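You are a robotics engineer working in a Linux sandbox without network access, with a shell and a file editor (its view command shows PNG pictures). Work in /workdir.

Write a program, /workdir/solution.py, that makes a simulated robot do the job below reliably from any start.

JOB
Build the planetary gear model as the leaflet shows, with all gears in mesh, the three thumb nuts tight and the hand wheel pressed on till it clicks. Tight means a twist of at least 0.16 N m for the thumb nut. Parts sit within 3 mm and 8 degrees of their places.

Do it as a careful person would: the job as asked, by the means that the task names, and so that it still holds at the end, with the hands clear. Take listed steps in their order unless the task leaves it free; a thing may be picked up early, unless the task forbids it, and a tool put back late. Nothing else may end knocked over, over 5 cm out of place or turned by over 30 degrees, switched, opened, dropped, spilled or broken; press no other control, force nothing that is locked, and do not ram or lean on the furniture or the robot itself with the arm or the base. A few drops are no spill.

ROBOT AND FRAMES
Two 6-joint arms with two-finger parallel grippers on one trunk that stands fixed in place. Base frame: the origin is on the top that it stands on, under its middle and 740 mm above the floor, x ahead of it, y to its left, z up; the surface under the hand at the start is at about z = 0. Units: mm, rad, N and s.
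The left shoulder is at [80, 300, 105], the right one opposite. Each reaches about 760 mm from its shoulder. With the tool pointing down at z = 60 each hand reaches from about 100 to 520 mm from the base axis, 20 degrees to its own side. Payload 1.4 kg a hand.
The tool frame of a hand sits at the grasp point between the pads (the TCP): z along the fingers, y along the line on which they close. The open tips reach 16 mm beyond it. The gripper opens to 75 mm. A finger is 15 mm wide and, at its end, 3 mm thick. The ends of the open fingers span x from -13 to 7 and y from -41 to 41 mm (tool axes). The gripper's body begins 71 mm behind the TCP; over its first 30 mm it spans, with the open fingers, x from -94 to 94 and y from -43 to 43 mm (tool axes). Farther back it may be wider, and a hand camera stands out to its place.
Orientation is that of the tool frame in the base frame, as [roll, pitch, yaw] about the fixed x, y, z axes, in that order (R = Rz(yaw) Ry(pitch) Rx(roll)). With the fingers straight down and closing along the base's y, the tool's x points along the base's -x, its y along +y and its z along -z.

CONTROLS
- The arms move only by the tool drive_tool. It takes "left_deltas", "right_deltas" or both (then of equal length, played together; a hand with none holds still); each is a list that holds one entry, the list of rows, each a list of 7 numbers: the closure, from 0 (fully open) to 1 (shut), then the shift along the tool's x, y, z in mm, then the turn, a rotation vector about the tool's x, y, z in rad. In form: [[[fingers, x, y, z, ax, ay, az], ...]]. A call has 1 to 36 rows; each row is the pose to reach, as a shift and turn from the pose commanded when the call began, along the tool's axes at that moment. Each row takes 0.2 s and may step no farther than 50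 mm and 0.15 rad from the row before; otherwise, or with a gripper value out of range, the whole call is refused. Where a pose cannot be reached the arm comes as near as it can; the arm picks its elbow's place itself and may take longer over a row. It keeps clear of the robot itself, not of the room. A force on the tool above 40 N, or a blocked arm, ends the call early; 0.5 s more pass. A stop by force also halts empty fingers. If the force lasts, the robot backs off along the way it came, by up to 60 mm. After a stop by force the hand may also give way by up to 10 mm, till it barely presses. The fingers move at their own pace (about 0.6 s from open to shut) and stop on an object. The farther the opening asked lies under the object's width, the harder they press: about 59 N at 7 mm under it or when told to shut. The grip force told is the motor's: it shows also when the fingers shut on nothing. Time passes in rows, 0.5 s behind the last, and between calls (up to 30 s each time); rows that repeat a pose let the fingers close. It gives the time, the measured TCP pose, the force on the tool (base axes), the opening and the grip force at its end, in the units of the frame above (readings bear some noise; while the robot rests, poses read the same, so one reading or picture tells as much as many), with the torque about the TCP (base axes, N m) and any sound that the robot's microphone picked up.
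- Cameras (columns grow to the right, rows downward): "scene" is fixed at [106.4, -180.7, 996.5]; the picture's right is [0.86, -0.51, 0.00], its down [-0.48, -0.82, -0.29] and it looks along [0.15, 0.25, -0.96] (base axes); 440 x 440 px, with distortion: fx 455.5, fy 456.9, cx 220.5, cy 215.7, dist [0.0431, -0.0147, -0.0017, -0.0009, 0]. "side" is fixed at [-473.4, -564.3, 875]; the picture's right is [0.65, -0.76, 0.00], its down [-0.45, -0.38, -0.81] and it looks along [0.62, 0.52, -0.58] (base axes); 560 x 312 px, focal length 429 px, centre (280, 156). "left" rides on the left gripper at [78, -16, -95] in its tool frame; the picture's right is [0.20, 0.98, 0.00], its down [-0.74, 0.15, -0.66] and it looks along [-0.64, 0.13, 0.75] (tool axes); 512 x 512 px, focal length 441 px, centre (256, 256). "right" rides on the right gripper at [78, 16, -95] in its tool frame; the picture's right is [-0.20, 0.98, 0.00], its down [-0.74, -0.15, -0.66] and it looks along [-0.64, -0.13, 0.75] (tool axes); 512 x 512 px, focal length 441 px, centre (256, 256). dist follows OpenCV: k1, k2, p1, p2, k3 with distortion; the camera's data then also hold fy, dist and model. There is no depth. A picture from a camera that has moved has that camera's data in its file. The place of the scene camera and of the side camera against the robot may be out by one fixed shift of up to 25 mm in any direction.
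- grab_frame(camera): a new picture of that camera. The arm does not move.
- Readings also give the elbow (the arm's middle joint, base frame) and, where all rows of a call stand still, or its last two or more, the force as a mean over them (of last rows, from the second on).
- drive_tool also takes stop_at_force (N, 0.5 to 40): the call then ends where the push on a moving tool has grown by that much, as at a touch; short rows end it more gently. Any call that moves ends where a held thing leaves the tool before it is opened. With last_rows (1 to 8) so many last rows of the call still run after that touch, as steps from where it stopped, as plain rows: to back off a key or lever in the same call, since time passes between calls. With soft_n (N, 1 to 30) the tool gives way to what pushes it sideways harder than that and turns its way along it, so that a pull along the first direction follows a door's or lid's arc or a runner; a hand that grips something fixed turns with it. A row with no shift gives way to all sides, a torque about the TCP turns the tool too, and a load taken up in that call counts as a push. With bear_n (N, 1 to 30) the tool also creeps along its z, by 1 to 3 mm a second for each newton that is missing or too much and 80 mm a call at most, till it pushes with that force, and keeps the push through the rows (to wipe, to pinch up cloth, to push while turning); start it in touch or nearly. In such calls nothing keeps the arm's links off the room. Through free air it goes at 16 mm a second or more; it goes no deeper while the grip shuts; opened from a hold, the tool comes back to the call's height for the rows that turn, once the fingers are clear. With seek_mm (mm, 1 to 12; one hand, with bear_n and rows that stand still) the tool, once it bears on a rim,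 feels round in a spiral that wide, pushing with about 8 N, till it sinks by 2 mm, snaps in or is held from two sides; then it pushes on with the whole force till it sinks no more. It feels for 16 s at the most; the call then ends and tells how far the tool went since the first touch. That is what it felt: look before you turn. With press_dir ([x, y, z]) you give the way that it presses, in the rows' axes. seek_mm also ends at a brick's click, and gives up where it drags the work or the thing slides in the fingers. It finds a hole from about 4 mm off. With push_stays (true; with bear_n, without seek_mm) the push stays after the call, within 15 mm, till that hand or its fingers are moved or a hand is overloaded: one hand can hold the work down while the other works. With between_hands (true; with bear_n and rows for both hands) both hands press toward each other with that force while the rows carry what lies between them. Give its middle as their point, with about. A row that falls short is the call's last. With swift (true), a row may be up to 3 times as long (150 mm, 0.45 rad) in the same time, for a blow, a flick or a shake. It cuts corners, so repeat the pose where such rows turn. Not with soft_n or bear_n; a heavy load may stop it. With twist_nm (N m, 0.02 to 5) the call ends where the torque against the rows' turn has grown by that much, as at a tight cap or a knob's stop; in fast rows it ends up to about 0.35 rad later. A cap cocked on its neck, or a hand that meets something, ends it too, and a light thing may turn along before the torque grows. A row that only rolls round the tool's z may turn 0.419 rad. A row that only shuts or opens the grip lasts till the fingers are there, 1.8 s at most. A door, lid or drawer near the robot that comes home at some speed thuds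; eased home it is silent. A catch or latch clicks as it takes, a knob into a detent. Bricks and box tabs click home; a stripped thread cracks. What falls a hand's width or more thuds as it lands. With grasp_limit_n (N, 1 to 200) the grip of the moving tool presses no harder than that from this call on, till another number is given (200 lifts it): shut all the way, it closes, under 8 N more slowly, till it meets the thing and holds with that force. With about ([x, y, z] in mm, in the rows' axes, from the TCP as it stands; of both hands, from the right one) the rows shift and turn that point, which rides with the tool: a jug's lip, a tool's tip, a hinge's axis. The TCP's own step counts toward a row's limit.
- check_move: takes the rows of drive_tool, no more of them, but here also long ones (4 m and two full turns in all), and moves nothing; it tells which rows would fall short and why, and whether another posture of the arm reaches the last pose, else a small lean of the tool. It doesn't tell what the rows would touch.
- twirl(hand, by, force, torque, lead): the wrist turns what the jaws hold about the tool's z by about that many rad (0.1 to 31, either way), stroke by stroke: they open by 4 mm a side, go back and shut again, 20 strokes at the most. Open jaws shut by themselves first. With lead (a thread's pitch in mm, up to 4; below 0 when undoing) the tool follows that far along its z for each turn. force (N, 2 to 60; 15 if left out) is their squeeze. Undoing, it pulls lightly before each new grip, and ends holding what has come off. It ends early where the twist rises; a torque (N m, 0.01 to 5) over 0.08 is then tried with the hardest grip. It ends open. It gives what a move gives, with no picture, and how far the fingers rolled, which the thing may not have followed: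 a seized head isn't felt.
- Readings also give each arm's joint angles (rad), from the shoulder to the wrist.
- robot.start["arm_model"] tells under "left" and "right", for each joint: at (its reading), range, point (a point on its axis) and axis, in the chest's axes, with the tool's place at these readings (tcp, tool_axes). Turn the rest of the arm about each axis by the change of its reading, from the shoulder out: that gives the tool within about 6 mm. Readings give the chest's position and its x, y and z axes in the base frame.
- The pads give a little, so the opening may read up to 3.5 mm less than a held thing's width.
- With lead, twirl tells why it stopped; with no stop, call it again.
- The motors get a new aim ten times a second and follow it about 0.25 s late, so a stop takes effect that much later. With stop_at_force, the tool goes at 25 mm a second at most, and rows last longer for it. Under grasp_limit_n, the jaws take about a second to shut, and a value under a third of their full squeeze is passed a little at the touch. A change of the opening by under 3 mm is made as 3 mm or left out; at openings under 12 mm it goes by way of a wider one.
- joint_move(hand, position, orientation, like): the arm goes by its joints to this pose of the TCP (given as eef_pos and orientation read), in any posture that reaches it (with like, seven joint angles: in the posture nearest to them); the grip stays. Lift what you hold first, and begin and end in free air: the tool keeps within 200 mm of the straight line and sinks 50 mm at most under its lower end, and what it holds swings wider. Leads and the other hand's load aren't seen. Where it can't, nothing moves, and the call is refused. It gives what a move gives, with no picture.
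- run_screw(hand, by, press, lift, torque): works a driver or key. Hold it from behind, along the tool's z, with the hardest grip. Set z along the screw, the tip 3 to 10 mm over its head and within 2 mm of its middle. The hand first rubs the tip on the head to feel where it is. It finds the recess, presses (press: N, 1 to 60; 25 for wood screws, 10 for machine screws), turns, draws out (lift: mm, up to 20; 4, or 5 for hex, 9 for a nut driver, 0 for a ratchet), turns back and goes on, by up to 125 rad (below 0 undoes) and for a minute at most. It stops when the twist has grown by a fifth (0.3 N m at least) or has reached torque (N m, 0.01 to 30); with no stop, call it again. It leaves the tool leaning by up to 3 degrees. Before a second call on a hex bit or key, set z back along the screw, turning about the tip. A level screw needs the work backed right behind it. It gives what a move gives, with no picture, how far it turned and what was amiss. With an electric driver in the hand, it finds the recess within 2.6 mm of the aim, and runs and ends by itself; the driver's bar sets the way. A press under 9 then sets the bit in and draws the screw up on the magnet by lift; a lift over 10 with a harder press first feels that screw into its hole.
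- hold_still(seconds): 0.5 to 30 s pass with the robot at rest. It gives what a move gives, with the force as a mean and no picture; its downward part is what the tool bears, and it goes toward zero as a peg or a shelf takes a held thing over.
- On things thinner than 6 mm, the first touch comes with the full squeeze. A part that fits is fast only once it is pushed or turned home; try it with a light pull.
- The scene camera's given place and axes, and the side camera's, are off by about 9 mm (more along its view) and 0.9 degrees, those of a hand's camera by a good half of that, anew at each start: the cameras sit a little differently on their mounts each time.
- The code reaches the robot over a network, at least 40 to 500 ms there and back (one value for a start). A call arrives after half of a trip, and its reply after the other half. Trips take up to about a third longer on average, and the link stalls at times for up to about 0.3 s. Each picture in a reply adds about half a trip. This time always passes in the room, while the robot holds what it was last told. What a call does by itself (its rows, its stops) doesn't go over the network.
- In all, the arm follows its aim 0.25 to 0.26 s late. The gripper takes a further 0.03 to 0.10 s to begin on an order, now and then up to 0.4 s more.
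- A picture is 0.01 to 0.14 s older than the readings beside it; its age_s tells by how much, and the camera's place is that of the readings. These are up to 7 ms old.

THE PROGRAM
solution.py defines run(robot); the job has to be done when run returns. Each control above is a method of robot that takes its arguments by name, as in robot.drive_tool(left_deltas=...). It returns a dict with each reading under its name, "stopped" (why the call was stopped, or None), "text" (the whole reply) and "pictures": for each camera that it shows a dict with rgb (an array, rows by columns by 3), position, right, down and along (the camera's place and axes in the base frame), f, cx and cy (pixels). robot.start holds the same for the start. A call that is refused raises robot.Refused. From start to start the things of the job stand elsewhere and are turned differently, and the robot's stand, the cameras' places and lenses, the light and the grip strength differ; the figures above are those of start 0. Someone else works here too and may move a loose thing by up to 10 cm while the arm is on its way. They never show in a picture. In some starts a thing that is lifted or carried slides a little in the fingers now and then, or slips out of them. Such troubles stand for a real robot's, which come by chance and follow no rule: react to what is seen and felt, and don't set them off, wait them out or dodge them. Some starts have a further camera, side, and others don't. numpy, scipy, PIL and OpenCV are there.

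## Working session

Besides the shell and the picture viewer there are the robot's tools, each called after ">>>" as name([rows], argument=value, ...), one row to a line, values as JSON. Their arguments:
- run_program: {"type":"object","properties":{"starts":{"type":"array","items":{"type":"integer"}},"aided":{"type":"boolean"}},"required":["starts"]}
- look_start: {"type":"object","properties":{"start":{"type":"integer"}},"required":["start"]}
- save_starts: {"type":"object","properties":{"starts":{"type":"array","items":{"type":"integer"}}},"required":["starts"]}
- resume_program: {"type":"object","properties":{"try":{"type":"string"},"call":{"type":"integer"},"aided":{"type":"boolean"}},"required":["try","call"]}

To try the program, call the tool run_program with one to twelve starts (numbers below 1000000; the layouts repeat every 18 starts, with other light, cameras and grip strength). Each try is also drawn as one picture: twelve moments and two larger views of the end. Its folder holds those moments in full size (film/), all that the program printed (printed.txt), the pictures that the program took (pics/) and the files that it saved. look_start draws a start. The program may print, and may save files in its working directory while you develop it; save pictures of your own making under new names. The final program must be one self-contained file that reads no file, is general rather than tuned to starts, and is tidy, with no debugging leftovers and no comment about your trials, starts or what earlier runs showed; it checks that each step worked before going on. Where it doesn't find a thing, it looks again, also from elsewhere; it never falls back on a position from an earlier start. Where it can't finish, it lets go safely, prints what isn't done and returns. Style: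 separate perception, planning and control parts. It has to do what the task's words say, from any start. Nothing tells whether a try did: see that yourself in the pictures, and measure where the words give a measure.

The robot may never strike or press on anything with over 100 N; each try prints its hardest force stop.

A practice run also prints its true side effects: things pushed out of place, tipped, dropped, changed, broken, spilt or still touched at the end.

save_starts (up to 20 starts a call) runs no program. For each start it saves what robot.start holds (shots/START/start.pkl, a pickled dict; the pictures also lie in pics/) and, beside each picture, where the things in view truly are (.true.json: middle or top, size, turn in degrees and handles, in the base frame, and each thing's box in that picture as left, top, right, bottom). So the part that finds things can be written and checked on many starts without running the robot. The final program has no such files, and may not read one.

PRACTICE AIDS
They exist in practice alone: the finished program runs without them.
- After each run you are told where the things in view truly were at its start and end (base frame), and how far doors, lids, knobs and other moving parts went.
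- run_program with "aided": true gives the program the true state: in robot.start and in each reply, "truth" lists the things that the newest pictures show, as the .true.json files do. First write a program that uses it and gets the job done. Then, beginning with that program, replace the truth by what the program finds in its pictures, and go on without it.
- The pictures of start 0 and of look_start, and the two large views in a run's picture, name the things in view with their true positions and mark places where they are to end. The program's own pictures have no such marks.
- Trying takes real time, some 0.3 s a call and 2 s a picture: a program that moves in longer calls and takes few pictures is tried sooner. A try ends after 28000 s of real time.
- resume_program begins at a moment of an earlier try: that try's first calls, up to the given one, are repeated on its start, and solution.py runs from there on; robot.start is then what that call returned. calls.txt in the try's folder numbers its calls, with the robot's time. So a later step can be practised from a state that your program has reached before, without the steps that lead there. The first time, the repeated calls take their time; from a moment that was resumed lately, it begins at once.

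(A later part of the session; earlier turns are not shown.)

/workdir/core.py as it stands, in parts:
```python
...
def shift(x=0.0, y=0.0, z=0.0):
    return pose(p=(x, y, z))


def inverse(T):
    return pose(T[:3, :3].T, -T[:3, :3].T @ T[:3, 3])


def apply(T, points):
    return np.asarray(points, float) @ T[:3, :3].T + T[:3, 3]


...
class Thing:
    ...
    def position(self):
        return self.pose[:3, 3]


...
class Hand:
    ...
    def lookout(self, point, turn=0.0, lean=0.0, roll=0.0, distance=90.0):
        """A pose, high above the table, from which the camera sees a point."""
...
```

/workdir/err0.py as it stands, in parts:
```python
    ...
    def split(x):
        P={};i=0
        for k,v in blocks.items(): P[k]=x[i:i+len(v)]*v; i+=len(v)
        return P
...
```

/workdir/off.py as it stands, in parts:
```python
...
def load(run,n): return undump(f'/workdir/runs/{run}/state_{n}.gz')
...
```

```bash
cd /workdir && cat src/50*.py
```

```text
# ======================================================================
# Planning: the leaflet's steps, and how to take and carry each part
# ======================================================================

@dataclass(eq=False)
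class Step:
    shape: Shape
    at: np.ndarray          # the part's seat, in the base's frame
    entry: float            # the height of its underside when it first meets its pin
    caught: float           # a height below which it has gone onto its pin
    name: str
    placed: np.ndarray = None       # the part's pose in the base's frame, once it is on its pin
    clicked: bool = False
    presses: int = 0
    troubles: int = 0
    avoid: list = field(default_factory=list)       # grasps that have gone wrong

    @property
    def push_fit(self):
        return self.shape in (BEARING, WHEEL)

    @property
    def force(self):
        return 30.0 if self.push_fit else 4.0 if self.shape in (RING, NUT) else 7.0

    @property
    def within(self):
        """How well the part has to be centred for it to go on."""
        return 0.45 if self.shape in (PLANET, RING, BRIDGE) else 0.7

    @property
    def rest(self):
        """The height to which a push brings the part."""
        return 46.9 if self.shape is NUT else self.at[2]


def leaflet():
    centre = [(np.zeros(3), "")]
    posts = [(p, f" on post {k + 1}") for k, p in enumerate(Base.posts)]
    steps = []
    for shape, places, z, entry, caught in (
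            (SPACER, [(np.zeros(3), " on the centre pin")], 0, 28, 20), (SPACER, posts, 0, 51, 43), (BEARING, posts, 8, 51, 45),
            (SUN, centre, 8, 28, 20), (PLANET, posts, 8, 20, 11.5), (RING, centre, 0, 20, 8), (SLEEVE, posts, 15, 51, 43),
            (BRIDGE, centre, 33, 51, 40), (NUT, posts, 39, 51, 48.4), (WHEEL, centre, 44, 54, 50)):
        steps += [Step(shape, p + z * UP, entry, caught, shape.name + where) for p, where in places]
    return steps


def meshed(shape, seat, mounted):
    """A seat, turned as little as it takes for a gear's teeth to fall between those of its neighbours."""
    if shape not in (PLANET, RING):
        return seat
    turns = [PI / 12 - yaw_of(T) if s is SUN else yaw_of(T) for s, T in mounted if s is (SUN if shape is PLANET else PLANET)]
    planet = np.angle(np.exp(12j * np.array(turns)).sum()) / 12
    wanted = planet if shape is PLANET else planet / 3 + PI / 36
    return seat @ pose(rz(wrap(wanted - yaw_of(seat), shape.period)))


# For each part: the width between the pads, and how high above its underside the fingertips end.
GRIPS = {SPACER: (18.0, 1.5), BEARING: (22.0, -1.5), SUN: (15.8, 22.0), PLANET: (40.0, 2.0), RING: (14.5, 7.0),
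         SLEEVE: (13.0, 8.0), BRIDGE: (67.0, -1.5), NUT: (24.0, 4.9), WHEEL: (44.0, 12.5)}
CLEAR = 92.0                # a height above everything on the table
WIDEST = 75.0
AT_NUT = 33.0               # the opening with which the fingers move round a nut
OFFSETS = (0.0, -3.5, 3.0)  # how far from the middle of the pads a round part may be taken

# Balls (x, y, z, radius) that cover the right gripper's body, and a finger, with y counted from its pad.
BODY_BALLS = np.array([(84, 18, -106, 16), (58, 0, -115, 20), (32, 0, -123, 22), (-46, 0, -109, 45), (-43, 0, -165, 39)]
                      + [(x, y, -89, 18) for x in (-76, -44, -12) for y in (-25, 0, 25)])
FINGER_BALLS = np.array([(7 + s * (back - 7), y, TIP - up, 0)
                         for up, back, thick in ((0, -7, 3), (8, -13, 4.3), (16, -19, 5.6), (28, -30, 7.6), (40, -41, 12.5), (53, -53, 18))
                         for s in (0, 0.33, 0.67, 1) for y in (0, thick + s * (3 - thick))]
                        + [(-7, 11.5, -66, 16), (-25, 10, -66, 15), (-44, 9.5, -70, 15), (-60, 3, -60, 14), (-79, 0.5, -67, 22)])


def hand_balls(opening, side):
    fingers = [np.c_[on_finger(FINGER_BALLS[:, :3], s, opening), FINGER_BALLS[:, 3]] for s in (1, -1)]
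    return np.vstack([*fingers, BODY_BALLS * (1, 1 if side == "right" else -1, 1, 1)])


class Bulk:
    """The room that an arm takes up at these joint angles, with a hand that is covered by these balls."""

    def __init__(self, linkage, u, hand):
        T, axes, (self.foot, self.shoulder, self.elbow, knuckle, wrist, _) = linkage.chain(u)
        self.end = np.r_[moved(T, hand), [(*knuckle, 50), (*wrist + 67 * axes[4] + (knuckle - wrist) / 6, 40)]]
        self.balls = np.r_[self.end, [(*self.elbow, 55), (*(self.elbow + knuckle) / 2, 40)]]

    def own_gap(self):
        """How far the wrist and the hand keep from the arm's foot and upper link, and from the robot's mast."""
        points, ground = self.end[:, :3], self.foot * (1, 1, 0)
        gaps = [beyond(*(np.abs(points - ground) - (36, 113, 64)).T), to_segment(points, ground, ground + 60 * UP) - 47,
                norm(points - (self.foot + self.shoulder) / 2, axis=1) - 58, to_segment(points, self.shoulder, self.elbow) - 36,
                to_segment(points, (0, 0, 0), (0, 0, 65)) - 47, to_segment(points, (-4, 0, 98), (-201, 0, 500)) - 26]
        return (np.min(gaps, 0) - self.end[:, 3]).min()


def grasp_at(point, tips, heading, lean):
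    """The pose of a tool whose pads close on the upright line through a point, with their tips at this height."""
    return pose(tool_axes(heading, lean), point + (tips + 4 + 5 * abs(np.sin(lean))) * UP) @ shift(0.5, 0, 4 - TIP)


def plain_grasps(shape, lean):
    """Poses of the tool, in the part's frame, in which it can hold the part; each with the width between the pads."""
    width, tips = GRIPS[shape]
    if shape is RING:
        places = [(58.75 * ray(a), a + s * PI / 2) for a in np.arange(0.5, 36, 2) * PI / 18 for s in (1, -1)]
    elif shape is BRIDGE:
        places = [((47 - width / 2) * ray(a), a + s * PI / 2) for a in np.arange(3) * shape.period for s in (1, -1)]
    elif shape is PLANET:
        places = [(-1.5 * ray(a), a) for a in np.arange(0.5, 12) * PI / 6]
    else:
        places = [(np.zeros(3), a) for a in np.arange(24) * PI / 12]
    return [(grasp_at(point, tips, heading, lean), width) for point, heading in places]


def tooth_grasps(shape, lean):
    """Grasps off the middle of a gear, by the tips of two teeth, that will do to get it out of a tight place."""
    tip = Planet.tooth[1]
    return [(grasp_at((tip * np.sin(a) + 4) * ray(heading), 2.0, heading, lean), 2 * tip * np.cos(a) + 1)
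            for a in (PI / 6, PI / 4) for heading in a + np.arange(12) * PI / 6 if shape in (SUN, PLANET)]


# The kinds of grasp and the leans of the fingers, in the order in which they are tried.
STYLES = ((plain_grasps, (0.0, 0.2, 0.4, -0.2, -0.4, 0.6)), (plain_grasps, (0.1, -0.1, 0.3, -0.3, 0.5, -0.5)),
          (tooth_grasps, (0.0, -0.2, 0.2, -0.4)))


def on_nut(place, heading):
    """The pose of a tool that turns a nut. It leans, so that the wrist stays nearly over the post."""
    return pose(tool_axes(heading, 0.17), place + (GRIPS[NUT][1] + 4) * UP) @ shift(0.5, 0, 4 - TIP)


def slant(tool):
    """The angle between a tool's fingers and straight down."""
    return tilt_of(tool @ pose(POINTING_DOWN))


def cheapest(plans):
    """Those of these plans that can be carried out, the best first."""
    return sorted((plan for plan in plans if plan.cost < np.inf), key=lambda plan: plan.cost)


def tried(hand, tool, avoid):
    return any(side == hand.side and norm(to_twist(inverse(T) @ tool)[3:]) < 0.4 for side, T in avoid)


@dataclass
class Plan:
    hand: "Hand"
    shape: Shape
    grasp: np.ndarray       # the tool in the part's frame
    width: float            # of the part between the pads
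    cost: float = 0.0
    goal: np.ndarray = None     # the part in the world, where it is to go
    relay: bool = False     # whether the goal is only a place on the table

    def opening(self, spare=10.0):
        return min(WIDEST, self.width + spare)

    def approach(self, T):
        """The way by which the open fingers come to the part at T, in its frame: its direction and its length."""
        if slant(self.grasp) < 0.65:
            return UP, self.shape.height - GRIPS[self.shape][1]
        return T[2, :3], self.shape.radius + 4


class Planner:
    def __init__(self, scene, hands):
        self.scene, self.hands = scene, hands
        self.heights, self.tubes = None, []

    def refresh(self, but=None):
        """Takes note of where things stand now."""
        scene = self.scene
        self.heights = scene.floor.heights()
        self.tubes = []
        for shape, T in scene.bodies(but):
            lean = np.sin(tilt_of(T))
            for x, y, inner, outer, z0, z1 in shape.tubes():
                outer += (z1 - z0) * lean / 2 + (2.5 if shape in (PLANET, SUN) else 0)
                middle = apply(T, (x, y, (z0 + z1) / 2))
                self.tubes.append((*middle[:2], inner, outer, 0, middle[2] + (z1 - z0) / 2 + outer * lean + shape.crank))

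    def floor(self, points):
        on_base = (np.abs(apply(inverse(self.scene.base.pose), points)[:, :2]) < Base.radius + 1).all(1)
        return np.where(on_base, Base.levels[0], self.scene.floor.at(self.heights, points))

    def clearance(self, hand, tool, opening):
        """How near a hand comes to other things when it goes straight down to this pose."""
        balls = moved(tool, hand_balls(opening, hand.side))
        heights = balls[:, 2] - balls[:, 3] - self.floor(balls[:, :3])
        if heights[apply(inverse(tool), balls[:, :3])[:, 2] < TIP - 1].min() < 1:
            return 0.0
        return min((to_tubes(balls, self.tubes) - balls[:, 3]).min(), heights[balls[:, 3] > 0].min() - 2)

    def headroom(self, tool, opening, level):
        """How far the fingertips stay above the table, the boards and the slate."""
        tips = [on_finger([(x, y, TIP) for x in (-7, 7) for y in (0, 3)], side, opening + 3) for side in (1, -1)]
        points = apply(tool, np.vstack(tips))
        floor = self.floor(points)
        return (points[:, 2] - (np.maximum(floor, 6) if level in (None, 6) else floor)).min()

    def strain(self, hand, tool, lifts, opening):
        """A cost of having the tool at this pose and at these heights above it; infinite if it cannot."""
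        readings = [hand.arm.readings(shift(z=lift) @ tool) for lift in lifts]
        margin = min(map(hand.linkage.margin, readings))
        if margin < 0.03 or tool[1, 3] * hand.inward > 135:
            return np.inf
        gap = min(hand.gap(u, opening) for u in readings)
        return np.inf if gap < 3 else 0.08 / margin + 0.15 * readings[-1][5] ** 2 + 12 / gap

    def crowding(self, hand, tool, opening):
        gap = self.clearance(hand, tool, opening)
        return np.inf if gap < 0.5 else 4 / gap

    def widest(self, plan, thing, tools):
        """The widest opening with which a hand can look at a part from these poses."""
        self.refresh(but=thing)
        for opening in np.arange(WIDEST, plan.opening(), -10):
            if all(self.strain(plan.hand, T, (0,), opening + 8) + self.crowding(plan.hand, T, opening + 8) < np.inf for T in tools):
                return opening
        return plan.opening()

    def rated(self, plan, T, lifts, spare=10.0, bound=np.inf):
        """The cost of a plan with that of holding its part at T added; infinite if it would pass the bound."""
        tool, opening = T @ plan.grasp, plan.opening(spare)
        cost = plan.cost + self.strain(plan.hand, tool, lifts, opening)
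        return cost + self.crowding(plan.hand, tool, opening) if cost < bound else np.inf

    def picks(self, hand, thing, lean, avoid, grasps=plain_grasps):
        """Plans for a hand to take a part, the best first."""
        shape, plans = thing.shape, []
        by_round_side = grasps is plain_grasps and (shape is SUN or not shape.period)
        for offset, (grasp, width) in itertools.product(OFFSETS if by_round_side else (0.0,), grasps(shape, lean)):
            if offset and cheapest(plans)[3:]:
                break
            tool = thing.pose @ grasp @ shift(offset)
            raised = max(0.0, 1.2 - self.headroom(tool, min(WIDEST, width + 10), thing.level))
            if raised < 6 and slant(tool) < 0.7 and not tried(hand, tool, avoid):
                cost = 0.5 * (raised + abs(offset)) + 3 * abs(lean) + 2 * slant(tool) ** 2
                plan = Plan(hand, shape, shift(z=raised) @ grasp @ shift(offset), width, cost)
                plans.append(replace(plan, cost=self.rated(plan, thing.pose, (0, 45))))
        return cheapest(plans)

    def put(self, plan, seat, lift):
        """Completes a plan with the best turn of its part on a seat."""
        best, period = replace(plan, cost=np.inf), plan.shape.period
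        for turn in np.arange(0, 2 * PI - 0.01, max(period, PI / 18) if period else PI / 12):
            goal = seat @ pose(rz(turn))
            tool = goal @ plan.grasp
            if abs(wrap(bearing_of(-tool[:3, 0]) - bearing_of(tool[:3, 3] - plan.hand.linkage.foot))) < 2.2:
                cost = self.rated(plan, goal, (0, lift), 7, best.cost)
                best = replace(plan, cost=cost, goal=goal) if cost < best.cost else best
        return best

    def transfers(self, thing, seat, lift, avoid, grasps, leans):
        """Plans for one hand or the other to bring a part to a seat, the best first."""
        plans = []
        for hand, lean in itertools.product(self.hands, leans):
            for plan in self.picks(hand, thing, lean, avoid, grasps)[:4 if thing.shape in (RING, BRIDGE) else 1]:
                if not plans or plan.cost < plans[0].cost:
                    plans = cheapest([*plans, self.put(plan, seat, lift)])
        return plans

    def side_picks(self, hand, thing, avoid):
        """Plans to take a part that lies on its side or its top across its widest place, leaning toward the end that belongs up."""
        shape, plans = thing.shape, []
        body = PLANET if shape is SUN else shape
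        middle, width = apply(thing.pose, body.middle), GRIPS[body][0]
        flat = np.sin(tilt_of(thing.pose)) < 0.14
        ways = yaw_of(thing.pose) + np.arange(0.5, 12) * PI / 6 if flat else bearing_of(thing.pose[:3, 2]) + np.array([0, PI])
        for way, lean, offset in itertools.product(ways, (0.75, 0.68, 0.6, 0.4, 0.25, 0.1, -0.1, -0.25, -0.4, -0.52, -0.6), OFFSETS):
            tool = pose(tool_axes(way, lean), middle) @ shift(0.5 + offset, 0, 4 - TIP)
            raised = max(0.0, 1.0 - self.headroom(tool, width + 10, 0))
            grasp = inverse(thing.pose) @ shift(z=raised) @ tool
            if raised < 4 and not tried(hand, tool, avoid):
                plan = Plan(hand, shape, grasp, width, 0.5 * (raised + abs(offset)) + 8 * shape.askew(slant(grasp)), relay=True)
                plans.append(replace(plan, cost=self.rated(plan, thing.pose, (0, 45))))
        return cheapest(plans)

    def stand(self, plan):
        """Completes a plan with the best way to put its part on the table, as nearly upright as the grasp allows."""
        shape, place = plan.shape, self.spare_place(plan.shape, plan.hand)
        best = replace(plan, cost=np.inf, goal=place)
        for heading, lean in itertools.product(np.arange(24) * PI / 12, (0, 0.2, 0.4, 0.6, 0.7, 0.78, -0.2, -0.4, -0.52, -0.6)):
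            T = shape.centred(tool_axes(heading, lean) @ plan.grasp[:3, :3].T, place[:3, 3])
            T = shift(z=-min(shape.lowest(T), self.headroom(T @ plan.grasp, plan.opening(8), 0) - 2.5)) @ T
            cost = self.rated(replace(plan, cost=plan.cost + 10 * shape.askew(tilt_of(T))), T, (0, 30, 60), 8, best.cost)
            best = replace(plan, cost=cost, goal=T) if cost < best.cost else best
        return best

    def spare_place(self, shape, hand=None):
        """A bare place on the table, between the arms or else in front of this hand."""
        floor = self.scene.floor
        ideal = np.array([200.0, 0.0]) if hand is None else hand.linkage.foot[:2] * (1, 0.6) + (170, 0)
        points = floor.points[::2, ::2].reshape(-1, 3)
        points = points[(np.abs(points[:, :2] - ideal - (15, 0)) < 112).all(1)]
        room = floor.at(floor.room(), points)
        for x, y, _, outer, *_ in self.tubes:
            room = np.minimum(room, np.hypot(points[:, 0] - x, points[:, 1] - y) - outer)
        room = np.minimum(room, np.abs(apply(inverse(self.scene.base.pose), points)[:, :2]).max(1) - Base.radius)
        merit = np.minimum(room - shape.radius, 40) - 0.1 * np.abs(points[:, :2] - ideal).sum(1)
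        return shift(*points[merit.argmax(), :2])

    def plan(self, step, seat, thing, avoid, grasps, leans):
        """Plans to bring a part to its seat: at once, or else first to a place that both hands reach. The best comes first."""
        self.refresh(but=thing)
        lift = max(step.entry, Base.post_top) + 12 - step.at[2]
        plans = self.transfers(thing, seat, lift, avoid, grasps, leans[:4]) if grasps is plain_grasps else []
        spare = self.spare_place(step.shape)
        if (not plans or plans[0].cost > 6) and norm(spare[:2, 3] - thing.position[:2]) > 70:
            plans += [replace(plan, cost=plan.cost + 4, relay=True) for plan in self.transfers(thing, spare, 30, avoid, grasps, leans)]
        if not plans and tilt_of(thing.pose) > 0.6 and thing.shape.radius < 30:
            plans = [self.stand(plan) for hand in self.hands for plan in self.side_picks(hand, thing, avoid)[:2]]
        return cheapest(plans)

    def put_aside(self, hand):
        """Where a hand can put down what it holds."""
        self.refresh()
        return self.stand(Plan(hand, hand.load.shape, inverse(hand.load.pose), hand.load.width, relay=True))

    def regrips(self, shape, T, avoid):
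        """Plans to get hold of a part that is on its pin, the best first."""
        self.refresh()
        return cheapest(plan for hand in self.hands for lean in (0.0, 0.2) for plan in self.picks(hand, Thing(shape, T), lean, avoid))

    def stroke(self, place):
        """The hand that can turn a nut farthest at one go, and its headings from the first to the last."""
        strokes = []
        for hand in self.hands:
            headings = bearing_of(place - hand.linkage.foot) + np.arange(1.75, -1.8, -0.14)
            tools = [on_nut(place, heading) for heading in headings]
            margins = [hand.linkage.margin(hand.arm.readings(T)) if self.strain(hand, T, (0,), AT_NUT) < np.inf else 0 for T in tools]
            for _, run in itertools.groupby(zip(headings, margins), key=lambda item: item[1] > 0.08):
                run = np.array(list(run))
                run = run[max(0, len(run) - 22) // 2:][:22]
                strokes += [(np.minimum(run[:, 1], 0.2).sum(), hand, run[:, 0])] * int(run[0, 1] > 0.08 and len(run) > 3)
        return max(strokes, key=lambda stroke: stroke[0], default=(0, None, None))[1:]
```

```bash
cd /workdir && cat src/60*.py; cat hooks.py exp.py lg.sh build.py
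```

```text
# ======================================================================
# Control: moving one hand
# ======================================================================

class Trouble(Exception):
    """A step went wrong. The text says how; `place` is where a part went missing."""

    def __init__(self, text, place=None):
        super().__init__(text)
        self.place = place


class Hand:
    def __init__(self, robot, side):
        self.robot, self.side, self.room = robot, side, Room()
        start = robot.start
        self.linkage = Linkage(start["arm_model"][side], np.array(start["chest position"]))
        self.inward = -1 if side == "left" else 1
        self.u, self.slack, self.jitter = None, np.zeros(6), np.zeros(6)
        self.load, self.clicked = None, False
        self.offsets = [np.zeros(3)]    # how far the poses that come with pictures lie from the readings
        self.note(start)
        self.closure = float(np.clip(1 - self.opening / WIDEST, 0, 1))
        self.arm = ArmModel(self.linkage, side, measure_mount([Picture(start["pictures"][side])], side, self.opening))

    def note(self, reply, passed=()):
        """Takes in the readings of a reply; `passed` are the joint angles on the way there."""
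        key = self.side + "_"
        self.told = np.array(reply[key + "eef_pos"])
        self.reading = pose(Rotation.from_euler("xyz", reply[key + "orientation"]).as_matrix(), self.told + np.median(self.offsets, 0))
        self.opening, self.force = reply[key + "grip_width"], np.array(reply[key + "contact_force"])
        self.torque = np.array(reply[key + "wrist_torque"])
        self.stopped = reply.get("stopped")
        self.clicked |= any(word in str(reply.get("heard")) for word in ("snap", "click"))
        self.fell_short = any("out of reach" in name for name in reply)
        for u in [*passed, self.linkage.angles(self.reading)]:
            if u is not None:
                if self.u is not None:
                    self.slack = np.clip(self.slack + (u - self.u) / ArmModel.PLAY, -1, 1)
                self.u = u
        if self.load and self.opening < 0.6 * self.load.width:
            shape, self.load = self.load.shape, None
            raise Trouble(f"the {shape.name} has slipped from the fingers", self.tool[:3, 3])

    @property
    def tool(self):
        return self.arm.tool(self.u, self.slack) @ from_twist(self.jitter)

    def drive(self, rows, **options):
        """Plays rows of twists from the commanded pose."""
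        rows = [[self.closure, *map(float, row)] for row in rows]
        return self.robot.drive_tool(**{self.side + "_deltas": [rows]}, **options)

    def follow(self, path, **options):
        """Goes through poses, given as they would be read. Tells whether it got to the end."""
        longest = 0.44 if options.get("swift") else 0.148
        while path:
            path = self.straight(self.reading, path[0], 45) + path[1:]
            rows = np.array([to_twist(inverse(self.reading) @ T) for T in path[:36]])
            count = 1 + int(np.cumprod(norm(np.diff(rows[:, 3:], axis=0), axis=1) < longest).sum())
            reply = self.drive(rows[:count], **options)
            self.note(reply, [] if reply.get("stopped") else [self.linkage.angles(T) for T in path[:count - 1]])
            if self.stopped or self.fell_short:
                return False
            path = path[count:]
        return True

    def trace(self, poses, **options):
        """Goes through true poses that lie close together."""
        return self.follow([self.linkage.chain(self.aim(T))[0] for T in poses], **options)

    def aim(self, T):
        """The joint readings that put the tool at T."""
        T = T @ inverse(from_twist(self.jitter))
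        u = self.arm.readings(T, self.slack)
        if u is not None:
            u = self.arm.readings(T, np.clip(self.slack + (u - self.u) / ArmModel.PLAY, -1, 1))
        if self.linkage.margin(u) < -0.01:
            raise Trouble(f"the {self.side} hand cannot reach a pose")
        return u

    def gap(self, u, opening=None):
        """How far the arm keeps from the robot's body and the furniture at these joint readings: as read, and truly."""
        hand = hand_balls(self.opening if opening is None else opening, self.side)
        laden = np.r_[hand, np.pad(self.rim(), ((0, 0), (0, 1)))]
        read, true = Bulk(self.linkage, u, hand), Bulk(self.linkage, self.arm.angles(u), laden)
        return min(read.own_gap(), true.own_gap(), self.room.gap(moved(self.arm.stand, true.balls)))

    def straight(self, start, goal, step):
        move = to_twist(inverse(start) @ goal)
        n = int(max(norm(move[:3]) / step, norm(move[3:]) / 0.12)) + 1
        return [start @ from_twist(move * k / n) for k in range(1, n + 1)]

    def move(self, *goals, step=30.0, **options):
        """Goes in straight lines through true poses."""
        path = [self.reading]
        for T in goals:
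            path += self.straight(path[-1], self.linkage.chain(self.aim(T))[0], step)
        if not self.follow(path[1:], **options) and self.stopped:
            raise Trouble(f"the {self.side} hand was stopped: {self.stopped}")

    def settle(self, goal, within=0.6, tries=3):
        """Comes down onto a true pose. The joints stick, so each try ends with the same descent."""
        if norm(self.tool[:3, 3] - goal[:3, 3]) > 3:
            self.move(goal, step=6)
        for _ in range(tries):
            miss = self.tool[:3, 3] - goal[:3, 3]
            if norm(miss[:2]) < within and abs(miss[2]) < 2 * within:
                break
            self.move(*(shift(*0.3 * miss + z * UP) @ goal for z in (7, 7, 3.5, 0)))
        if norm(self.force) > 9 and norm(self.tool[:3, 3] - goal[:3, 3]) > 2.5:
            raise Trouble(f"the {self.side} hand has met something", goal[:3, 3])

    def way_down(self):
        """The direction, in the axes of the rows, in which the tool truly goes straight down."""
        way = (inverse(self.reading) @ self.linkage.chain(self.aim(shift(z=-20) @ self.tool))[0])[:3, 3]
        return [float(x) for x in way / norm(way)]

    def press(self, force, seconds):
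        """Goes straight down until it pushes with this force."""
        self.note(self.drive(np.zeros((int(np.clip(5 * seconds, 5, 36)), 6)), bear_n=force, press_dir=self.way_down()))

    def rise(self, by):
        """Goes straight up by this much, or as far as the arm can."""
        here = self.tool
        for z in np.arange(by, 4, -5):
            if self.linkage.margin(self.arm.readings(shift(z=z) @ here)) > 0.02:
                return self.move(shift(z=min(z, 10)) @ here, shift(z=z) @ here, step=12)

    def swing(self, start, goal):
        """A way between two joint readings along which the tool's height changes evenly."""
        ends = [self.linkage.chain(u)[0] for u in (start, goal)]
        for n in itertools.count(1):
            path = [self.linkage.chain(start + (goal - start) * s)[0] for s in np.linspace(0, 1, n + 1)]
            for T, z in zip(path, np.linspace(ends[0][2, 3], ends[1][2, 3], n + 1)):
                T[2, 3] = z
            steps = np.array([to_twist(inverse(a) @ b) for a, b in zip(path, path[1:])])
            if norm(steps[:, :3], axis=1).max() < 45 and norm(steps[:, 3:], axis=1).max() < 0.125:
                return path[1:]

    def rim(self):
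        """Points round the underside of the part in the fingers, if there is one."""
        if not self.load:
            return np.zeros((0, 3))
        return apply(self.load.pose, arc(self.load.shape.radius, 0, self.load.shape.radius / 2)[:, :3])

    def underside(self):
        """The lowest points of the fingers and of their load."""
        return np.r_[[(x, y, TIP) for x in (-7, 7) for y in (-41, 41)], self.rim()]

    def lowest(self, T):
        return apply(T, self.underside())[:, 2].min()

    def squeeze(self, path):
        """How much nearer to anything a way comes than it should."""
        stops = [u for u in map(self.linkage.angles, path) if u is not None]
        gaps = [self.gap(a + (b - a) * s) for a, b in zip(stops, stops[1:]) for s in (0, 1 / 3, 2 / 3)] + [self.gap(stops[-1])]
        return min(12, gaps[0], gaps[-1]) - min(gaps)

    def aloft(self, T):
        """A pose above T that is clear of everything, moved in or out, leaned and turned as far as the arm needs."""
        low, found = self.linkage.chain(self.aim(T))[0], []
        T = shift(y=-self.room.overlap(T[:3, 3], max(75, norm(self.underside(), axis=1).max() + 5))) @ T
        out = bearing_of(T[:3, 3] - self.linkage.foot)
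        turns = (0.0, 0.25, -0.25) if abs(self.aim(T)[5]) > self.linkage.high[5] - 0.15 else (0.0,)
        changes = itertools.product(range(-90, 150, 10), np.arange(-0.4, 0.8, 0.1), turns)
        for back, lean, turn in sorted(changes, key=lambda c: np.abs(c) @ (1, 200, 200)):
            above = pose(rz(out) @ ry(-lean) @ rz(turn - out) @ T[:3, :3], T[:3, 3] - back * ray(out))
            above[2, 3] += max(0.0, CLEAR - self.lowest(above))
            u = self.arm.readings(above)
            if self.linkage.margin(u) > 0.015:
                way = [low, *self.straight(low, self.linkage.chain(u)[0], 35)]
                found.append((self.squeeze(way) + max(0.0, 12 - self.gap(u, WIDEST)), above))
                if found[-1][0] < 1.5:
                    break
        if not found:
            raise Trouble(f"the {self.side} hand cannot rise from a pose")
        return min(found, key=lambda item: item[0])[1]

    def drawn(self, u, least, most):
        """Joint readings like these, with the tool's distance from the arm's foot brought within these bounds."""
        reach = norm(self.linkage.chain(u)[0][:2, 3] - self.linkage.foot[:2])
        if least <= reach <= most:
            return u
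        return np.r_[self.aim(self.post(np.clip(reach, least, most), self.inward * np.degrees(u[0])))[:5], u[5]]

    def route(self, start, goal, attempt):
        """A swing between two joint readings, drawn in or out as far as it takes to pass, and more on later attempts."""
        routes = []
        for bounds in ((0, np.inf), (0, 220), (200, 220), (160, 170), (260, 300), (0, 170 if self.load else 120))[2 * attempt:]:
            ends = [start, self.drawn(start, *bounds), self.drawn(goal, *bounds), goal]
            path = [T for a, b in zip(ends, ends[1:]) if a is not b for T in self.swing(a, b)]
            routes.append((self.squeeze([self.linkage.chain(start)[0], *path]), path))
            if routes[-1][0] < 1.5:
                break
        return min(routes, key=lambda item: item[0])[1]

    def travel(self, goal, within=8.0):
        """Rises, swings over, and comes down to a true pose."""
        for attempt in range(3):
            here, path = self.tool, [self.reading]
            self.jitter = np.zeros(6)
            if self.lowest(here) < CLEAR - 5:
                path += self.straight(path[-1], self.linkage.chain(self.aim(self.aloft(here)))[0], 35)
            low = self.lowest(goal) < CLEAR
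            path += self.route(self.linkage.angles(path[-1]), self.aim(self.aloft(goal) if low else goal), attempt)
            if low:
                path += self.straight(path[-1], self.linkage.chain(self.aim(goal))[0], 20)
            if self.follow(path[1:]) or not self.stopped and norm(self.tool[:3, 3] - goal[:3, 3]) < within:
                return
            if self.stopped:
                break
        raise Trouble(f"the {self.side} hand was stopped on its way: {self.stopped or 'out of reach'}")

    def grip(self, opening, force=200):
        self.closure = float(np.clip(1 - opening / WIDEST, 0, 1))
        self.note(self.drive([np.zeros(6)], grasp_limit_n=force))

    def spread(self, opening=WIDEST):
        """Sets the empty fingers to an opening; to open them, it first goes where there is room."""
        if opening > self.opening + 3 and (self.lowest(self.tool) < 65 or self.gap(self.u, opening) < 8):
            self.travel(self.aloft(self.tool), within=np.inf)
        if abs(opening - self.opening) > 3:
            self.grip(opening)

    def let_go(self, spare=8.0):
        self.load = None
        self.grip(self.opening + spare)

    def feel(self):
        self.note(self.robot.hold_still(seconds=0.6))

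    def frame(self):
        return self.robot.grab_frame(camera=self.side)["pictures"][self.side]

    def view(self):
        picture = Picture(self.frame(), self.arm.balance)
        picture.mask_gripper(self.arm.mount, self.opening)
        reading = picture.reported @ inverse(nominal_mount(self.side))
        self.offsets = self.offsets[-8:] + [reading[:3, 3] - self.told]
        u = self.linkage.angles(reading)
        if u is not None:
            self.u, self.reading = u, reading
        return View(self.arm, self.u, self.slack, picture)

    def carried(self, view):
        """The part in the fingers, if any, as a list of (shape, pose)."""
        return [(self.load.shape, view.tool @ self.load.pose)] if self.load else []

    def post(self, reach, angle):
        """A pose high above the table, at this distance from the arm's foot and this angle toward the other arm."""
        heading = self.inward * np.radians(angle)
        for height, lean in ((140, 0), (125, 0), (112, 0), (112, 0.1), (112, 0.2)):
            T = pose(tool_axes(heading, lean), (*(self.linkage.foot + reach * ray(heading))[:2], height))
            T[2, 3] += max(0.0, CLEAR - self.lowest(T))
            if self.linkage.margin(self.arm.readings(T)) > 0.07:
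                break
        return T

    def can_go(self, T):
        u = self.arm.readings(T)
        return self.linkage.margin(u) > 0.06 and T[1, 3] * self.inward < 135 and self.gap(u) > 10

    def lookout(self, point, turn=0.0, lean=0.0, roll=0.0, distance=90.0):
        """A pose, high above the table, from which the camera sees a point."""
        heading = bearing_of(point - self.linkage.foot)
        for back, more in sorted(itertools.product(range(-60, 250, 10), (0, 0.1, 0.2)), key=lambda c: abs(c[0]) + 550 * c[1]):
            R = rz(heading) @ ry(-more) @ tool_axes(turn, lean, roll)
            T = pose(R, point - R @ (-45, 0, distance) - back * ray(heading + turn / 2))
            T[2, 3] = max(T[2, 3], 115)
            if self.can_go(T) and norm(T[:2, 3] - self.linkage.foot[:2]) > 100:
                return T
        return None

    def park(self):
        if norm(self.tool[:3, 3] - self.post(170, -5)[:3, 3]) > 40:
            self.travel(self.post(170, -5), within=30)
import dev,resource,contextlib
from dev import *
def a_look(v,scout,hand,parts=None,shaded=None):
    it=[(t.shape,f.pose,(0,255,0)) for t,f in v.fits.items()]
    if not hand.load: overlay(v,it,'look')
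    b=scout.scene.base
    if STAGE: log('look',hand.side,'jit',tw(from_twist(v.jitter)),'BASE %.2f'%b.scores.get(v.number,-1),' '.join('%s:%.2f'%(t.shape.name[:4],t.scores[v.number]) for t in scout.scene.parts if v.number in t.scores))
wrapm(Scout,'look',after=a_look)
def a_held(f,scene,v,load):
    overlay(v,[(t.shape,g.pose,(0,255,0)) for t,g in v.fits.items()]+[(load.shape,f.pose,(255,0,255))],'held')
    log(' held %.2f seen %.2f'%(f.score,f.seen),tw(inverse(load.expected)@load.pose),'part in base',tw(inverse(scene.base.pose)@v.tool@load.pose))
wrapm(Scene,'fit_held',after=a_held)
def a_mounted(r,scene,v,shape,seat,*a,**k):
    if k.get('lift')==1.5 and k.get('turn'): return
    log(' mounted',shape.name,'%.2f seen %.2f'%(r[1].score,r[1].seen),tw(inverse(seat)@r[0]),'z %.2f'%r[0][2,3],'yaw %.1f'%np.degrees(wrap(yaw_of(r[0]),shape.period or 7)))
    if shape is NUT: overlay(v,[(t.shape,g.pose,(0,255,0)) for t,g in v.fits.items()]+[(shape,r[1].pose,(255,0,255))],'on_nut')
wrapm(Scene,'fit_mounted',after=a_mounted)
def a_pin(T,scene,v,shape,seat,top):
    f=scene.fit_mounted(v,shape,seat if T is None else T,turn=0.15,lift=1.5)[1]
    log(' ONPIN',shape.name,None if T is None else 'z %.2f (seat %.0f)'%(T[2,3],seat[2,3]),'%.2f seen %.2f'%(f.score,f.seen))
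    overlay(v,[(t.shape,g.pose,(0,255,0)) for t,g in v.fits.items()]+[(shape,f.pose,(255,0,255))],'on_'+shape.name[:3])
wrapm(Scene,'find_on_pin',after=a_pin)
wrapm(Room,'find_bench',after=lambda r,room,v:(log('BENCH',r,room.bench[:2,3]-room.middle,'%.2f'%fit_shape(v.picture,Bench(),inverse(v.camera)@room.bench,np.eye(6)*1e-6).score),overlay(v,[(Bench(),inverse(v.camera)@room.bench,(0,255,0))],'bench')))
wrapm(Scene,'refind_base',after=lambda r,s,v,*a,**k:log('REFIND',r,k,tw(s.base.pose)))
def save(job):
    for v in job.scene.map.views: v.picture.forget()
    dump(job,'state_%d.gz'%dev.R.n)
def usage(): u=resource.getrusage(resource.RUSAGE_SELF); return 't=%.0f cpu=%.0f real=%.0f mem=%d'%(dev.R.t,u.ru_utime+u.ru_stime,time.time()-T0,u.ru_maxrss/1024)
def b_advance(job,step): save(job); log('=====',step.name,'' if step.placed is None else 'placed z %.2f'%step.placed[2,3],usage())
wrapm(Job,'advance',before=b_advance)
def parts(s): return [where(t) for t in sorted(s.parts,key=lambda t:t.shape.name)]
def b_recover(job,step,place): save(job); log('##### recover',step.name,place,usage())
wrapm(Job,'recover',before=b_recover,after=lambda r,job,*a:log('##### recovered',*parts(job.scene)))
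def a_survey(r,s):
    global STAGE; STAGE=1
    log('base',tw(s.scene.base.pose),'bench',s.scene.room.bench[:3,3]-s.scene.base.position,s.scene.room.doubt,'lacking',[x.name for x in s.lacking()],*parts(s.scene))
wrapm(Scout,'survey',after=a_survey)
wrapm(Scout,'search',before=lambda s,*a:log('search',a,[x.name for x in s.lacking()]))
wrapm(Scout,'comb',before=lambda s,*a:log('COMB',a[0].name))
wrapm(Scout,'confirm',before=lambda s,t:t and log('confirm',*map(where,t)),after=lambda r,s,t:t and log('  ->',*[where(p) for p in s.scene.parts if any(norm(p.position-q.position)<30 for q in t)]))
def b_take(f,plan,thing): log('take',plan.hand.side,where(thing),'cost %.1f'%plan.cost,'RELAY %s t%.0f w%.0f'%(plan.goal[:3,3],np.degrees(tilt_of(plan.goal)),plan.width) if plan.relay else '','tilt %.2f'%tilt_of(thing.pose@plan.grasp@pose(POINTING_DOWN)))
wrapm(Fitter,'take',before=b_take)
wrapm(Fitter,'set_down',before=lambda f,p:log('set_down',p.goal[:3,3],p.cost))
wrapm(Fitter,'turn_nut',after=lambda r,f,h,s,a,**k:log('  turn %.2f of %.2f'%(r,a[-1]),list(k),state(h),'z %.2f'%s.placed[2,3],'t=%.0f'%dev.R.t))
wrapm(Fitter,'snug',after=lambda r,*a:log('  SNUG',r,a[3:]))
def inbase(h): return [tw(inverse(JOB.scene.base.pose)@h.tool@h.load.pose)] if h.load else []
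wrapm(Hand,'move',after=lambda r,h,*g,**k:log('  move',(h.tool[:3,3]-g[-1][:3,3]).round(1),'F',h.force,*inbase(h)))
wrapm(Hand,'press',after=lambda r,h,f,t:log('  press %d %.1fs'%(f,t),state(h),*inbase(h)))
wrapm(Hand,'grip',after=lambda r,h,o,**k:log('  grip %.1f'%o,k or '',state(h)))
_init=Trouble.__init__
def t_init(s,*a): _init(s,*a); log('TROUBLE',a,'<-',' '.join(f.name for f in traceback.extract_stack()[:-1] if f.filename.endswith('core.py')))
Trouble.__init__=t_init
STAGE=0; T0=time.time()
def run(robot):
    global JOB,STAGE
    import exp
    out=sys.stdout
    with open('log.txt','w') as f, contextlib.redirect_stdout(f):
        JOB=begin(robot); STAGE=bool(JOB.scene.base)
        try: exp.run(JOB,int(os.getcwd().split('start')[-1].split('/')[0]))
        except Exception:
            traceback.print_exc(file=sys.stdout); print(traceback.format_exc()[-500:],file=out)
            for h in JOB.hands:
                with contextlib.suppress(Exception): h.frame()
        log('END',usage()); save(JOB)
    print('left:',len(JOB.steps),[s.name for s in JOB.steps[:1]],'troubles',sum(s.troubles for s in JOB.done+JOB.steps),usage())
from dev import *
import hooks,dev
def only(job,*keep):
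    job.steps[:]=[s for s in job.steps if any(k in s.name for k in keep)]
def drops(*shapes):
    """practice the recovery: open the fingers once in mid-carry"""
    todo=list(shapes); f=Hand.drive
    def drive(h,rows,**o):
        if h.load and h.load.shape in todo and not o and traceback.extract_stack()[-3].name=='travel':
            todo.remove(h.load.shape); k=max(2,len(rows)//2); log('DROP',h.load.shape.name)
            R=[[h.closure if i<k-1 else 1-min(75,h.opening+14)/75,*map(float,r)] for i,r in enumerate(rows[:k+1])]; R+=[[1.0,*R[-1][1:]]]*4
            r=h.robot.drive_tool(**{h.side+'_deltas':[R]}); return r
        return f(h,rows,**o)
    Hand.drive=drive
class Done(BaseException): pass
def topple(job,shape,passes):
    """practice the recovery: turn a part over with the righting moves, then forget it"""
    P,sc=job.planner,job.scene; keep=Shape.askew
    t=min((t for t in sc.parts if t.shape is shape),key=lambda t:norm(t.position[:2]-(220,150)))
    for x in [x for x in sc.parts if x.shape is shape and x is not t]: x.scores={}; sc.misses+=[x.position]*3
    Shape.askew=lambda s,tilt:PI-tilt
    for k in range(passes+1):
        if tilt_of(t.pose)>(1.2,2.4)[passes-1] or passes==1 and shape is WHEEL and tilt_of(t.pose)>.6: break
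        P.refresh(t); plan=cheapest([P.stand(p) for h in job.hands for p in P.side_picks(h,t,[])[:2]])[0]
        log('TOPPLE',where(t),'-> %.0f'%np.degrees(tilt_of(plan.goal))); job.fitter.take(plan,t); job.fitter.set_down(plan)
        t=min((t for t in sc.parts if t.shape is shape),key=lambda t:norm(t.position-plan.goal[:3,3]))
    Shape.askew=keep; log('TOPPLED',where(t)); hooks.save(job)
def stop_at_mount():
    def mount(f,step,plan):
        h=plan.hand; h.travel(h.post(200,20)); f.scene.fit_held(f.scout.look(h),h.load); log('HELD UPRIGHT',step.name); raise Done
    Fitter.mount=mount
MODE=open('/workdir/mode.txt').read().split()
def run(job,start):
    try:
        if 'raw' in MODE: return exec(open('/workdir/case.py').read(),{**globals(),**locals()})
        if not job.scene.base: job.survey()
        if 'full' not in MODE: exec(open('/workdir/case.py').read(),{**globals(),**locals()})
        job.build()
    except Done: pass
    except job.errors as e: log('STOPPED',repr(e)); traceback.print_exc(file=sys.stdout)
    job.stand_back()
#!/bin/bash
grep -v '  move\|\] look\|  grip\|  press\| held\|mounted\|  turn \|confirm\|  ->' runs/$1/log.txt | cut -c1-${2:-200}
import glob,sys
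def build(out,upto='99'):
    fs=[f for f in sorted(glob.glob('/workdir/src/*.py')) if f.split('/')[-1][:2]<=upto]
    open(out,'w').write(''.join(open(f).read() for f in fs).rstrip('\n')+'\n')
if __name__=='__main__':
    build('/workdir/core.py')
    if len(sys.argv)>1: build('/workdir/solution.py')
```

```bash
cd /workdir && cat > o24.py <<'E'
from off import *
for s in (105,102,101,108,109,111,112,114):
    run=f'044_start{s}'; n=min(int(f.split('_')[-1][:-3]) for f in glob.glob(f'runs/{run}/state_*')); job=load(run,n); sc=job.scene
    room=sc.room; room.doubt=12; room.bench=shift(*sc.base.position[:2]+(0,403),117); h=job.hands[0]; out=[]
    for turn in (-0.5,-0.2,0.0,0.3,0.6,0.9):
        T=h.lookout(room.bench[:3,3]-25*UP,turn,0.3,distance=140)
        if T is None: out.append(f'{turn}: none'); continue
        C=T@h.arm.mount; e=apply(inverse(room.bench),C[:3,3]); c=apply(inverse(C),room.bench[:3,3]); out.append(f'{turn}: eye {e.round()} uv {(256+441*c[:2]/c[2]).round()}')
    print(s,sc.base.position.round(),*out,sep='\n   ')
E
python3 o24.py; cat src/40*.py | sed -n 1,120p
```

```text
105
   [281. 209.  25.]
   -0.5: eye [-165. -114.  151.] uv [249. 175.]
   -0.2: eye [-118. -140.  169.] uv [247. 173.]
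   0.0: eye [ -88. -161.  169.] uv [247. 173.]
   0.3: eye [ -37. -179.  169.] uv [247. 173.]
   0.6: eye [   7. -198.  155.] uv [244. 174.]
   0.9: eye [  60. -184.  159.] uv [243. 174.]
102
   [277. 199.  25.]
   -0.5: eye [-155.  -95.  166.] uv [240. 170.]
   -0.2: eye [-120. -136.  166.] uv [240. 170.]
   0.0: eye [ -91. -157.  166.] uv [240. 170.]
   0.3: eye [ -40. -177.  166.] uv [240. 170.]
   0.6: eye [  14. -181.  166.] uv [240. 170.]
   0.9: eye [  56. -184.  155.] uv [236. 171.]
101
   [315.  52.  25.]
   -0.5: eye [-194.  -28.  170.] uv [246. 181.]
   -0.2: eye [-177.  -84.  170.] uv [246. 181.]
   0.0: eye [-156. -117.  170.] uv [246. 181.]
   0.3: eye [-115. -158.  170.] uv [246. 181.]
   0.6: eye [ -63. -185.  170.] uv [246. 181.]
   0.9: eye [ -22. -205.  159.] uv [242. 182.]
108
   [323. 146.  25.]
   -0.5: eye [-177.  -67.  161.] uv [248. 192.]
   -0.2: eye [-149. -116.  161.] uv [248. 192.]
   0.0: eye [-123. -144.  161.] uv [248. 192.]
   0.3: eye [ -75. -174.  161.] uv [248. 192.]
   0.6: eye [ -21. -188.  161.] uv [248. 192.]
   0.9: eye [  23. -198.  150.] uv [244. 193.]
109
   [319.  31.  25.]
   -0.5: eye [-185.  -17.  162.] uv [246. 184.]
   -0.2: eye [-172.  -71.  162.] uv [246. 184.]
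   0.0: eye [-155. -103.  162.] uv [246. 184.]
   0.3: eye [-117. -145.  162.] uv [246. 184.]
   0.6: eye [ -62. -166.  162.] uv [255. 173.]
   0.9: eye [ -31. -194.  151.] uv [242. 185.]
111
   [311.  47.  25.]
   -0.5: eye [-187.  -21.  165.] uv [230. 179.]
   -0.2: eye [-172.  -76.  165.] uv [230. 179.]
   0.0: eye [-154. -108.  165.] uv [230. 179.]
   0.3: eye [-115. -149.  165.] uv [230. 179.]
   0.6: eye [ -66. -176.  165.] uv [230. 179.]
   0.9: eye [ -27. -197.  154.] uv [226. 180.]
112
   [313.  37.  25.]
   -0.5: eye [-199.  -18.  170.] uv [242. 190.]
   -0.2: eye [-185.  -75.  170.] uv [242. 190.]
   0.0: eye [-166. -111.  170.] uv [242. 190.]
   0.3: eye [-126. -155.  170.] uv [242. 190.]
   0.6: eye [ -61. -171.  170.] uv [258. 170.]
   0.9: eye [ -33. -208.  158.] uv [239. 191.]
114
   [323.  42.  25.]
   -0.5: eye [-175.  -16.  169.] uv [246. 163.]
   -0.2: eye [-171.  -72.  169.] uv [248. 176.]
   0.0: eye [-153. -105.  169.] uv [248. 176.]
   0.3: eye [-115. -145.  169.] uv [248. 176.]
   0.6: eye [ -39. -144.  169.] uv [284. 128.]
   0.9: eye [ -24. -186.  158.] uv [254. 169.]

# ======================================================================
# Perception: one estimate of the arms' true kinematics and of where things lie
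# ======================================================================

class ArmModel:
    """An arm's linkage with the errors that its readings do not show."""

    SPREAD = dict(offset=[0.05] * 6, gain=[0.01] * 6, sag=[1e-6, 0.005, 0.005, 0.015, 0.02, 1e-6], play=[0.002] * 6,
                  stretch=[1.5] * 3, foot=[15, 15, 15, 0.007, 0.007], mount=[0.4, 0.3, 0.4, 0.002, 0.002, 0.002])
    SIGMA = np.concatenate(list(SPREAD.values()))
    MIDDLE = np.array([0.0, -1.0, 1.3, -0.3, 0.0, 0.0])
    PLAY = 0.0015

    def __init__(self, linkage, side, mount):
        self.linkage, self.side, self.seen_mount = linkage, side, mount
        self.balance = np.ones(3)       # gains that make grey things grey in its camera
        self.set(np.zeros(len(self.SIGMA)))

    def set(self, x):
        self.x = x
        parts = np.split(x * self.SIGMA, np.cumsum([len(v) for v in self.SPREAD.values()])[:-1])
        self.offset, self.gain, self.sag, self.play, self.stretch, foot, mount = parts
        self.stand = shift(*self.linkage.foot) @ from_twist(np.r_[foot, 0]) @ shift(*-self.linkage.foot)
        self.mount = self.seen_mount @ from_twist(mount)

    def load(self, u):
        """The torque of the arm's own weight about each joint, roughly, in N m."""
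        T, axes, points = self.linkage.chain(u)
        centres = np.r_[(points[1:4] + points[2:5]) / 2, [0.7 * points[5] + 0.3 * T[:3, 3]]]
        carried = np.array([1.2, 1.0, 0.5, 1.0]) * (np.array([1, 2, 3, 5]) >= np.arange(6)[:, None])
        lever = carried @ centres - carried.sum(1)[:, None] * points
        return np.sum(np.cross(lever, -0.00981 * UP) * axes, 1)

    def joint_error(self, u, slack, load):
        return self.offset + self.gain * (u - self.MIDDLE) + self.sag * load + self.play * slack

    def angles(self, u, slack=0.0):
        """The true joint angles at these readings; `slack` (-1 to 1) tells which way each joint last moved."""
        return u + self.joint_error(u, slack, self.load(u))

    def tool(self, u, slack):
        return self.stand @ self.linkage.chain(self.angles(u, slack), self.stretch)[0]

    def readings(self, T, slack=0.0):
        """The joint readings at which the tool is truly at T, or None."""
        true = u = self.linkage.angles(inverse(self.stand) @ T, self.stretch)
        if true is None:
            return None
        for _ in range(2):
            u = true - self.joint_error(u, slack, self.load(u))
        return u

    def camera(self, u, slack, load):
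        """The camera's pose, and how the errors move it (as twists in the world's frame)."""
        T, axes, points = self.linkage.chain(u + self.joint_error(u, slack, load), self.stretch)
        C = self.stand @ T @ self.mount
        joints = np.c_[np.cross(points, axes), axes].T
        links = np.diff(points[1:5], axis=0)
        arm = np.c_[joints, joints * (u - self.MIDDLE), joints * load, joints * slack,
                    np.c_[links / norm(links, axis=1)[:, None], np.zeros((3, 3))].T]
        J = np.c_[adjoint(self.stand) @ arm, adjoint(shift(*self.linkage.foot))[:, :5], adjoint(C)]
        return C, J * self.SIGMA


@dataclass(eq=False)
class Thing:
    shape: Shape
    pose: np.ndarray
    level: float = None     # the height of what it lies flat on, if that is known
    scores: dict = field(default_factory=dict)

    @property
    def position(self):
        return self.pose[:3, 3]


@dataclass(eq=False)
class View:
    """One picture: the arm's state, what was fitted in it, and the error that is the picture's own."""
    arm: ArmModel
    u: np.ndarray
    slack: np.ndarray
    picture: Picture
    fits: dict = field(default_factory=dict)
    jitter: np.ndarray = field(default_factory=lambda: np.zeros(6))
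    number: object = field(default_factory=object)

    @property
    def tool(self):
        return self.arm.tool(self.u, self.slack) @ from_twist(self.jitter)

    @property
    def camera(self):
        return self.tool @ self.arm.mount


class Map:
    """Least-squares estimate over all views. Older views are folded into a Gaussian prior."""

    JITTER = information(0.35, 0.35, 0.35, 0.0018, 0.0018, 0.0018)
    FLOOR = np.diag([0.05, 0.05, 0.05, 0.002, 0.002, 0.002]) ** 2

    def __init__(self, arms):
        self.arms, self.things, self.views = list(arms), [], []
        size = len(self.arms) * len(ArmModel.SIGMA)
        self.H, self.b, self.covariance = np.eye(size), np.zeros(size), np.eye(size)
        self.anchors = {}

    def columns(self, item):
        n = len(ArmModel.SIGMA)
        if isinstance(item, ArmModel):
            return n * self.arms.index(item) + np.arange(n)
        return n * len(self.arms) + 6 * self.things.index(item) + np.arange(6)

    def add(self, shape, T, spread=(30, 30, 30, 0.5, 0.5, 0.5)):
        thing = Thing(shape, T, shape.levels[0] if isinstance(shape, Base) else None)
        self.things.append(thing)
        self.anchors[thing] = T
        self.H, self.b, self.covariance = np.pad(self.H, (0, 6)), np.pad(self.b, (0, 6)), np.pad(self.covariance, (0, 6))
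```

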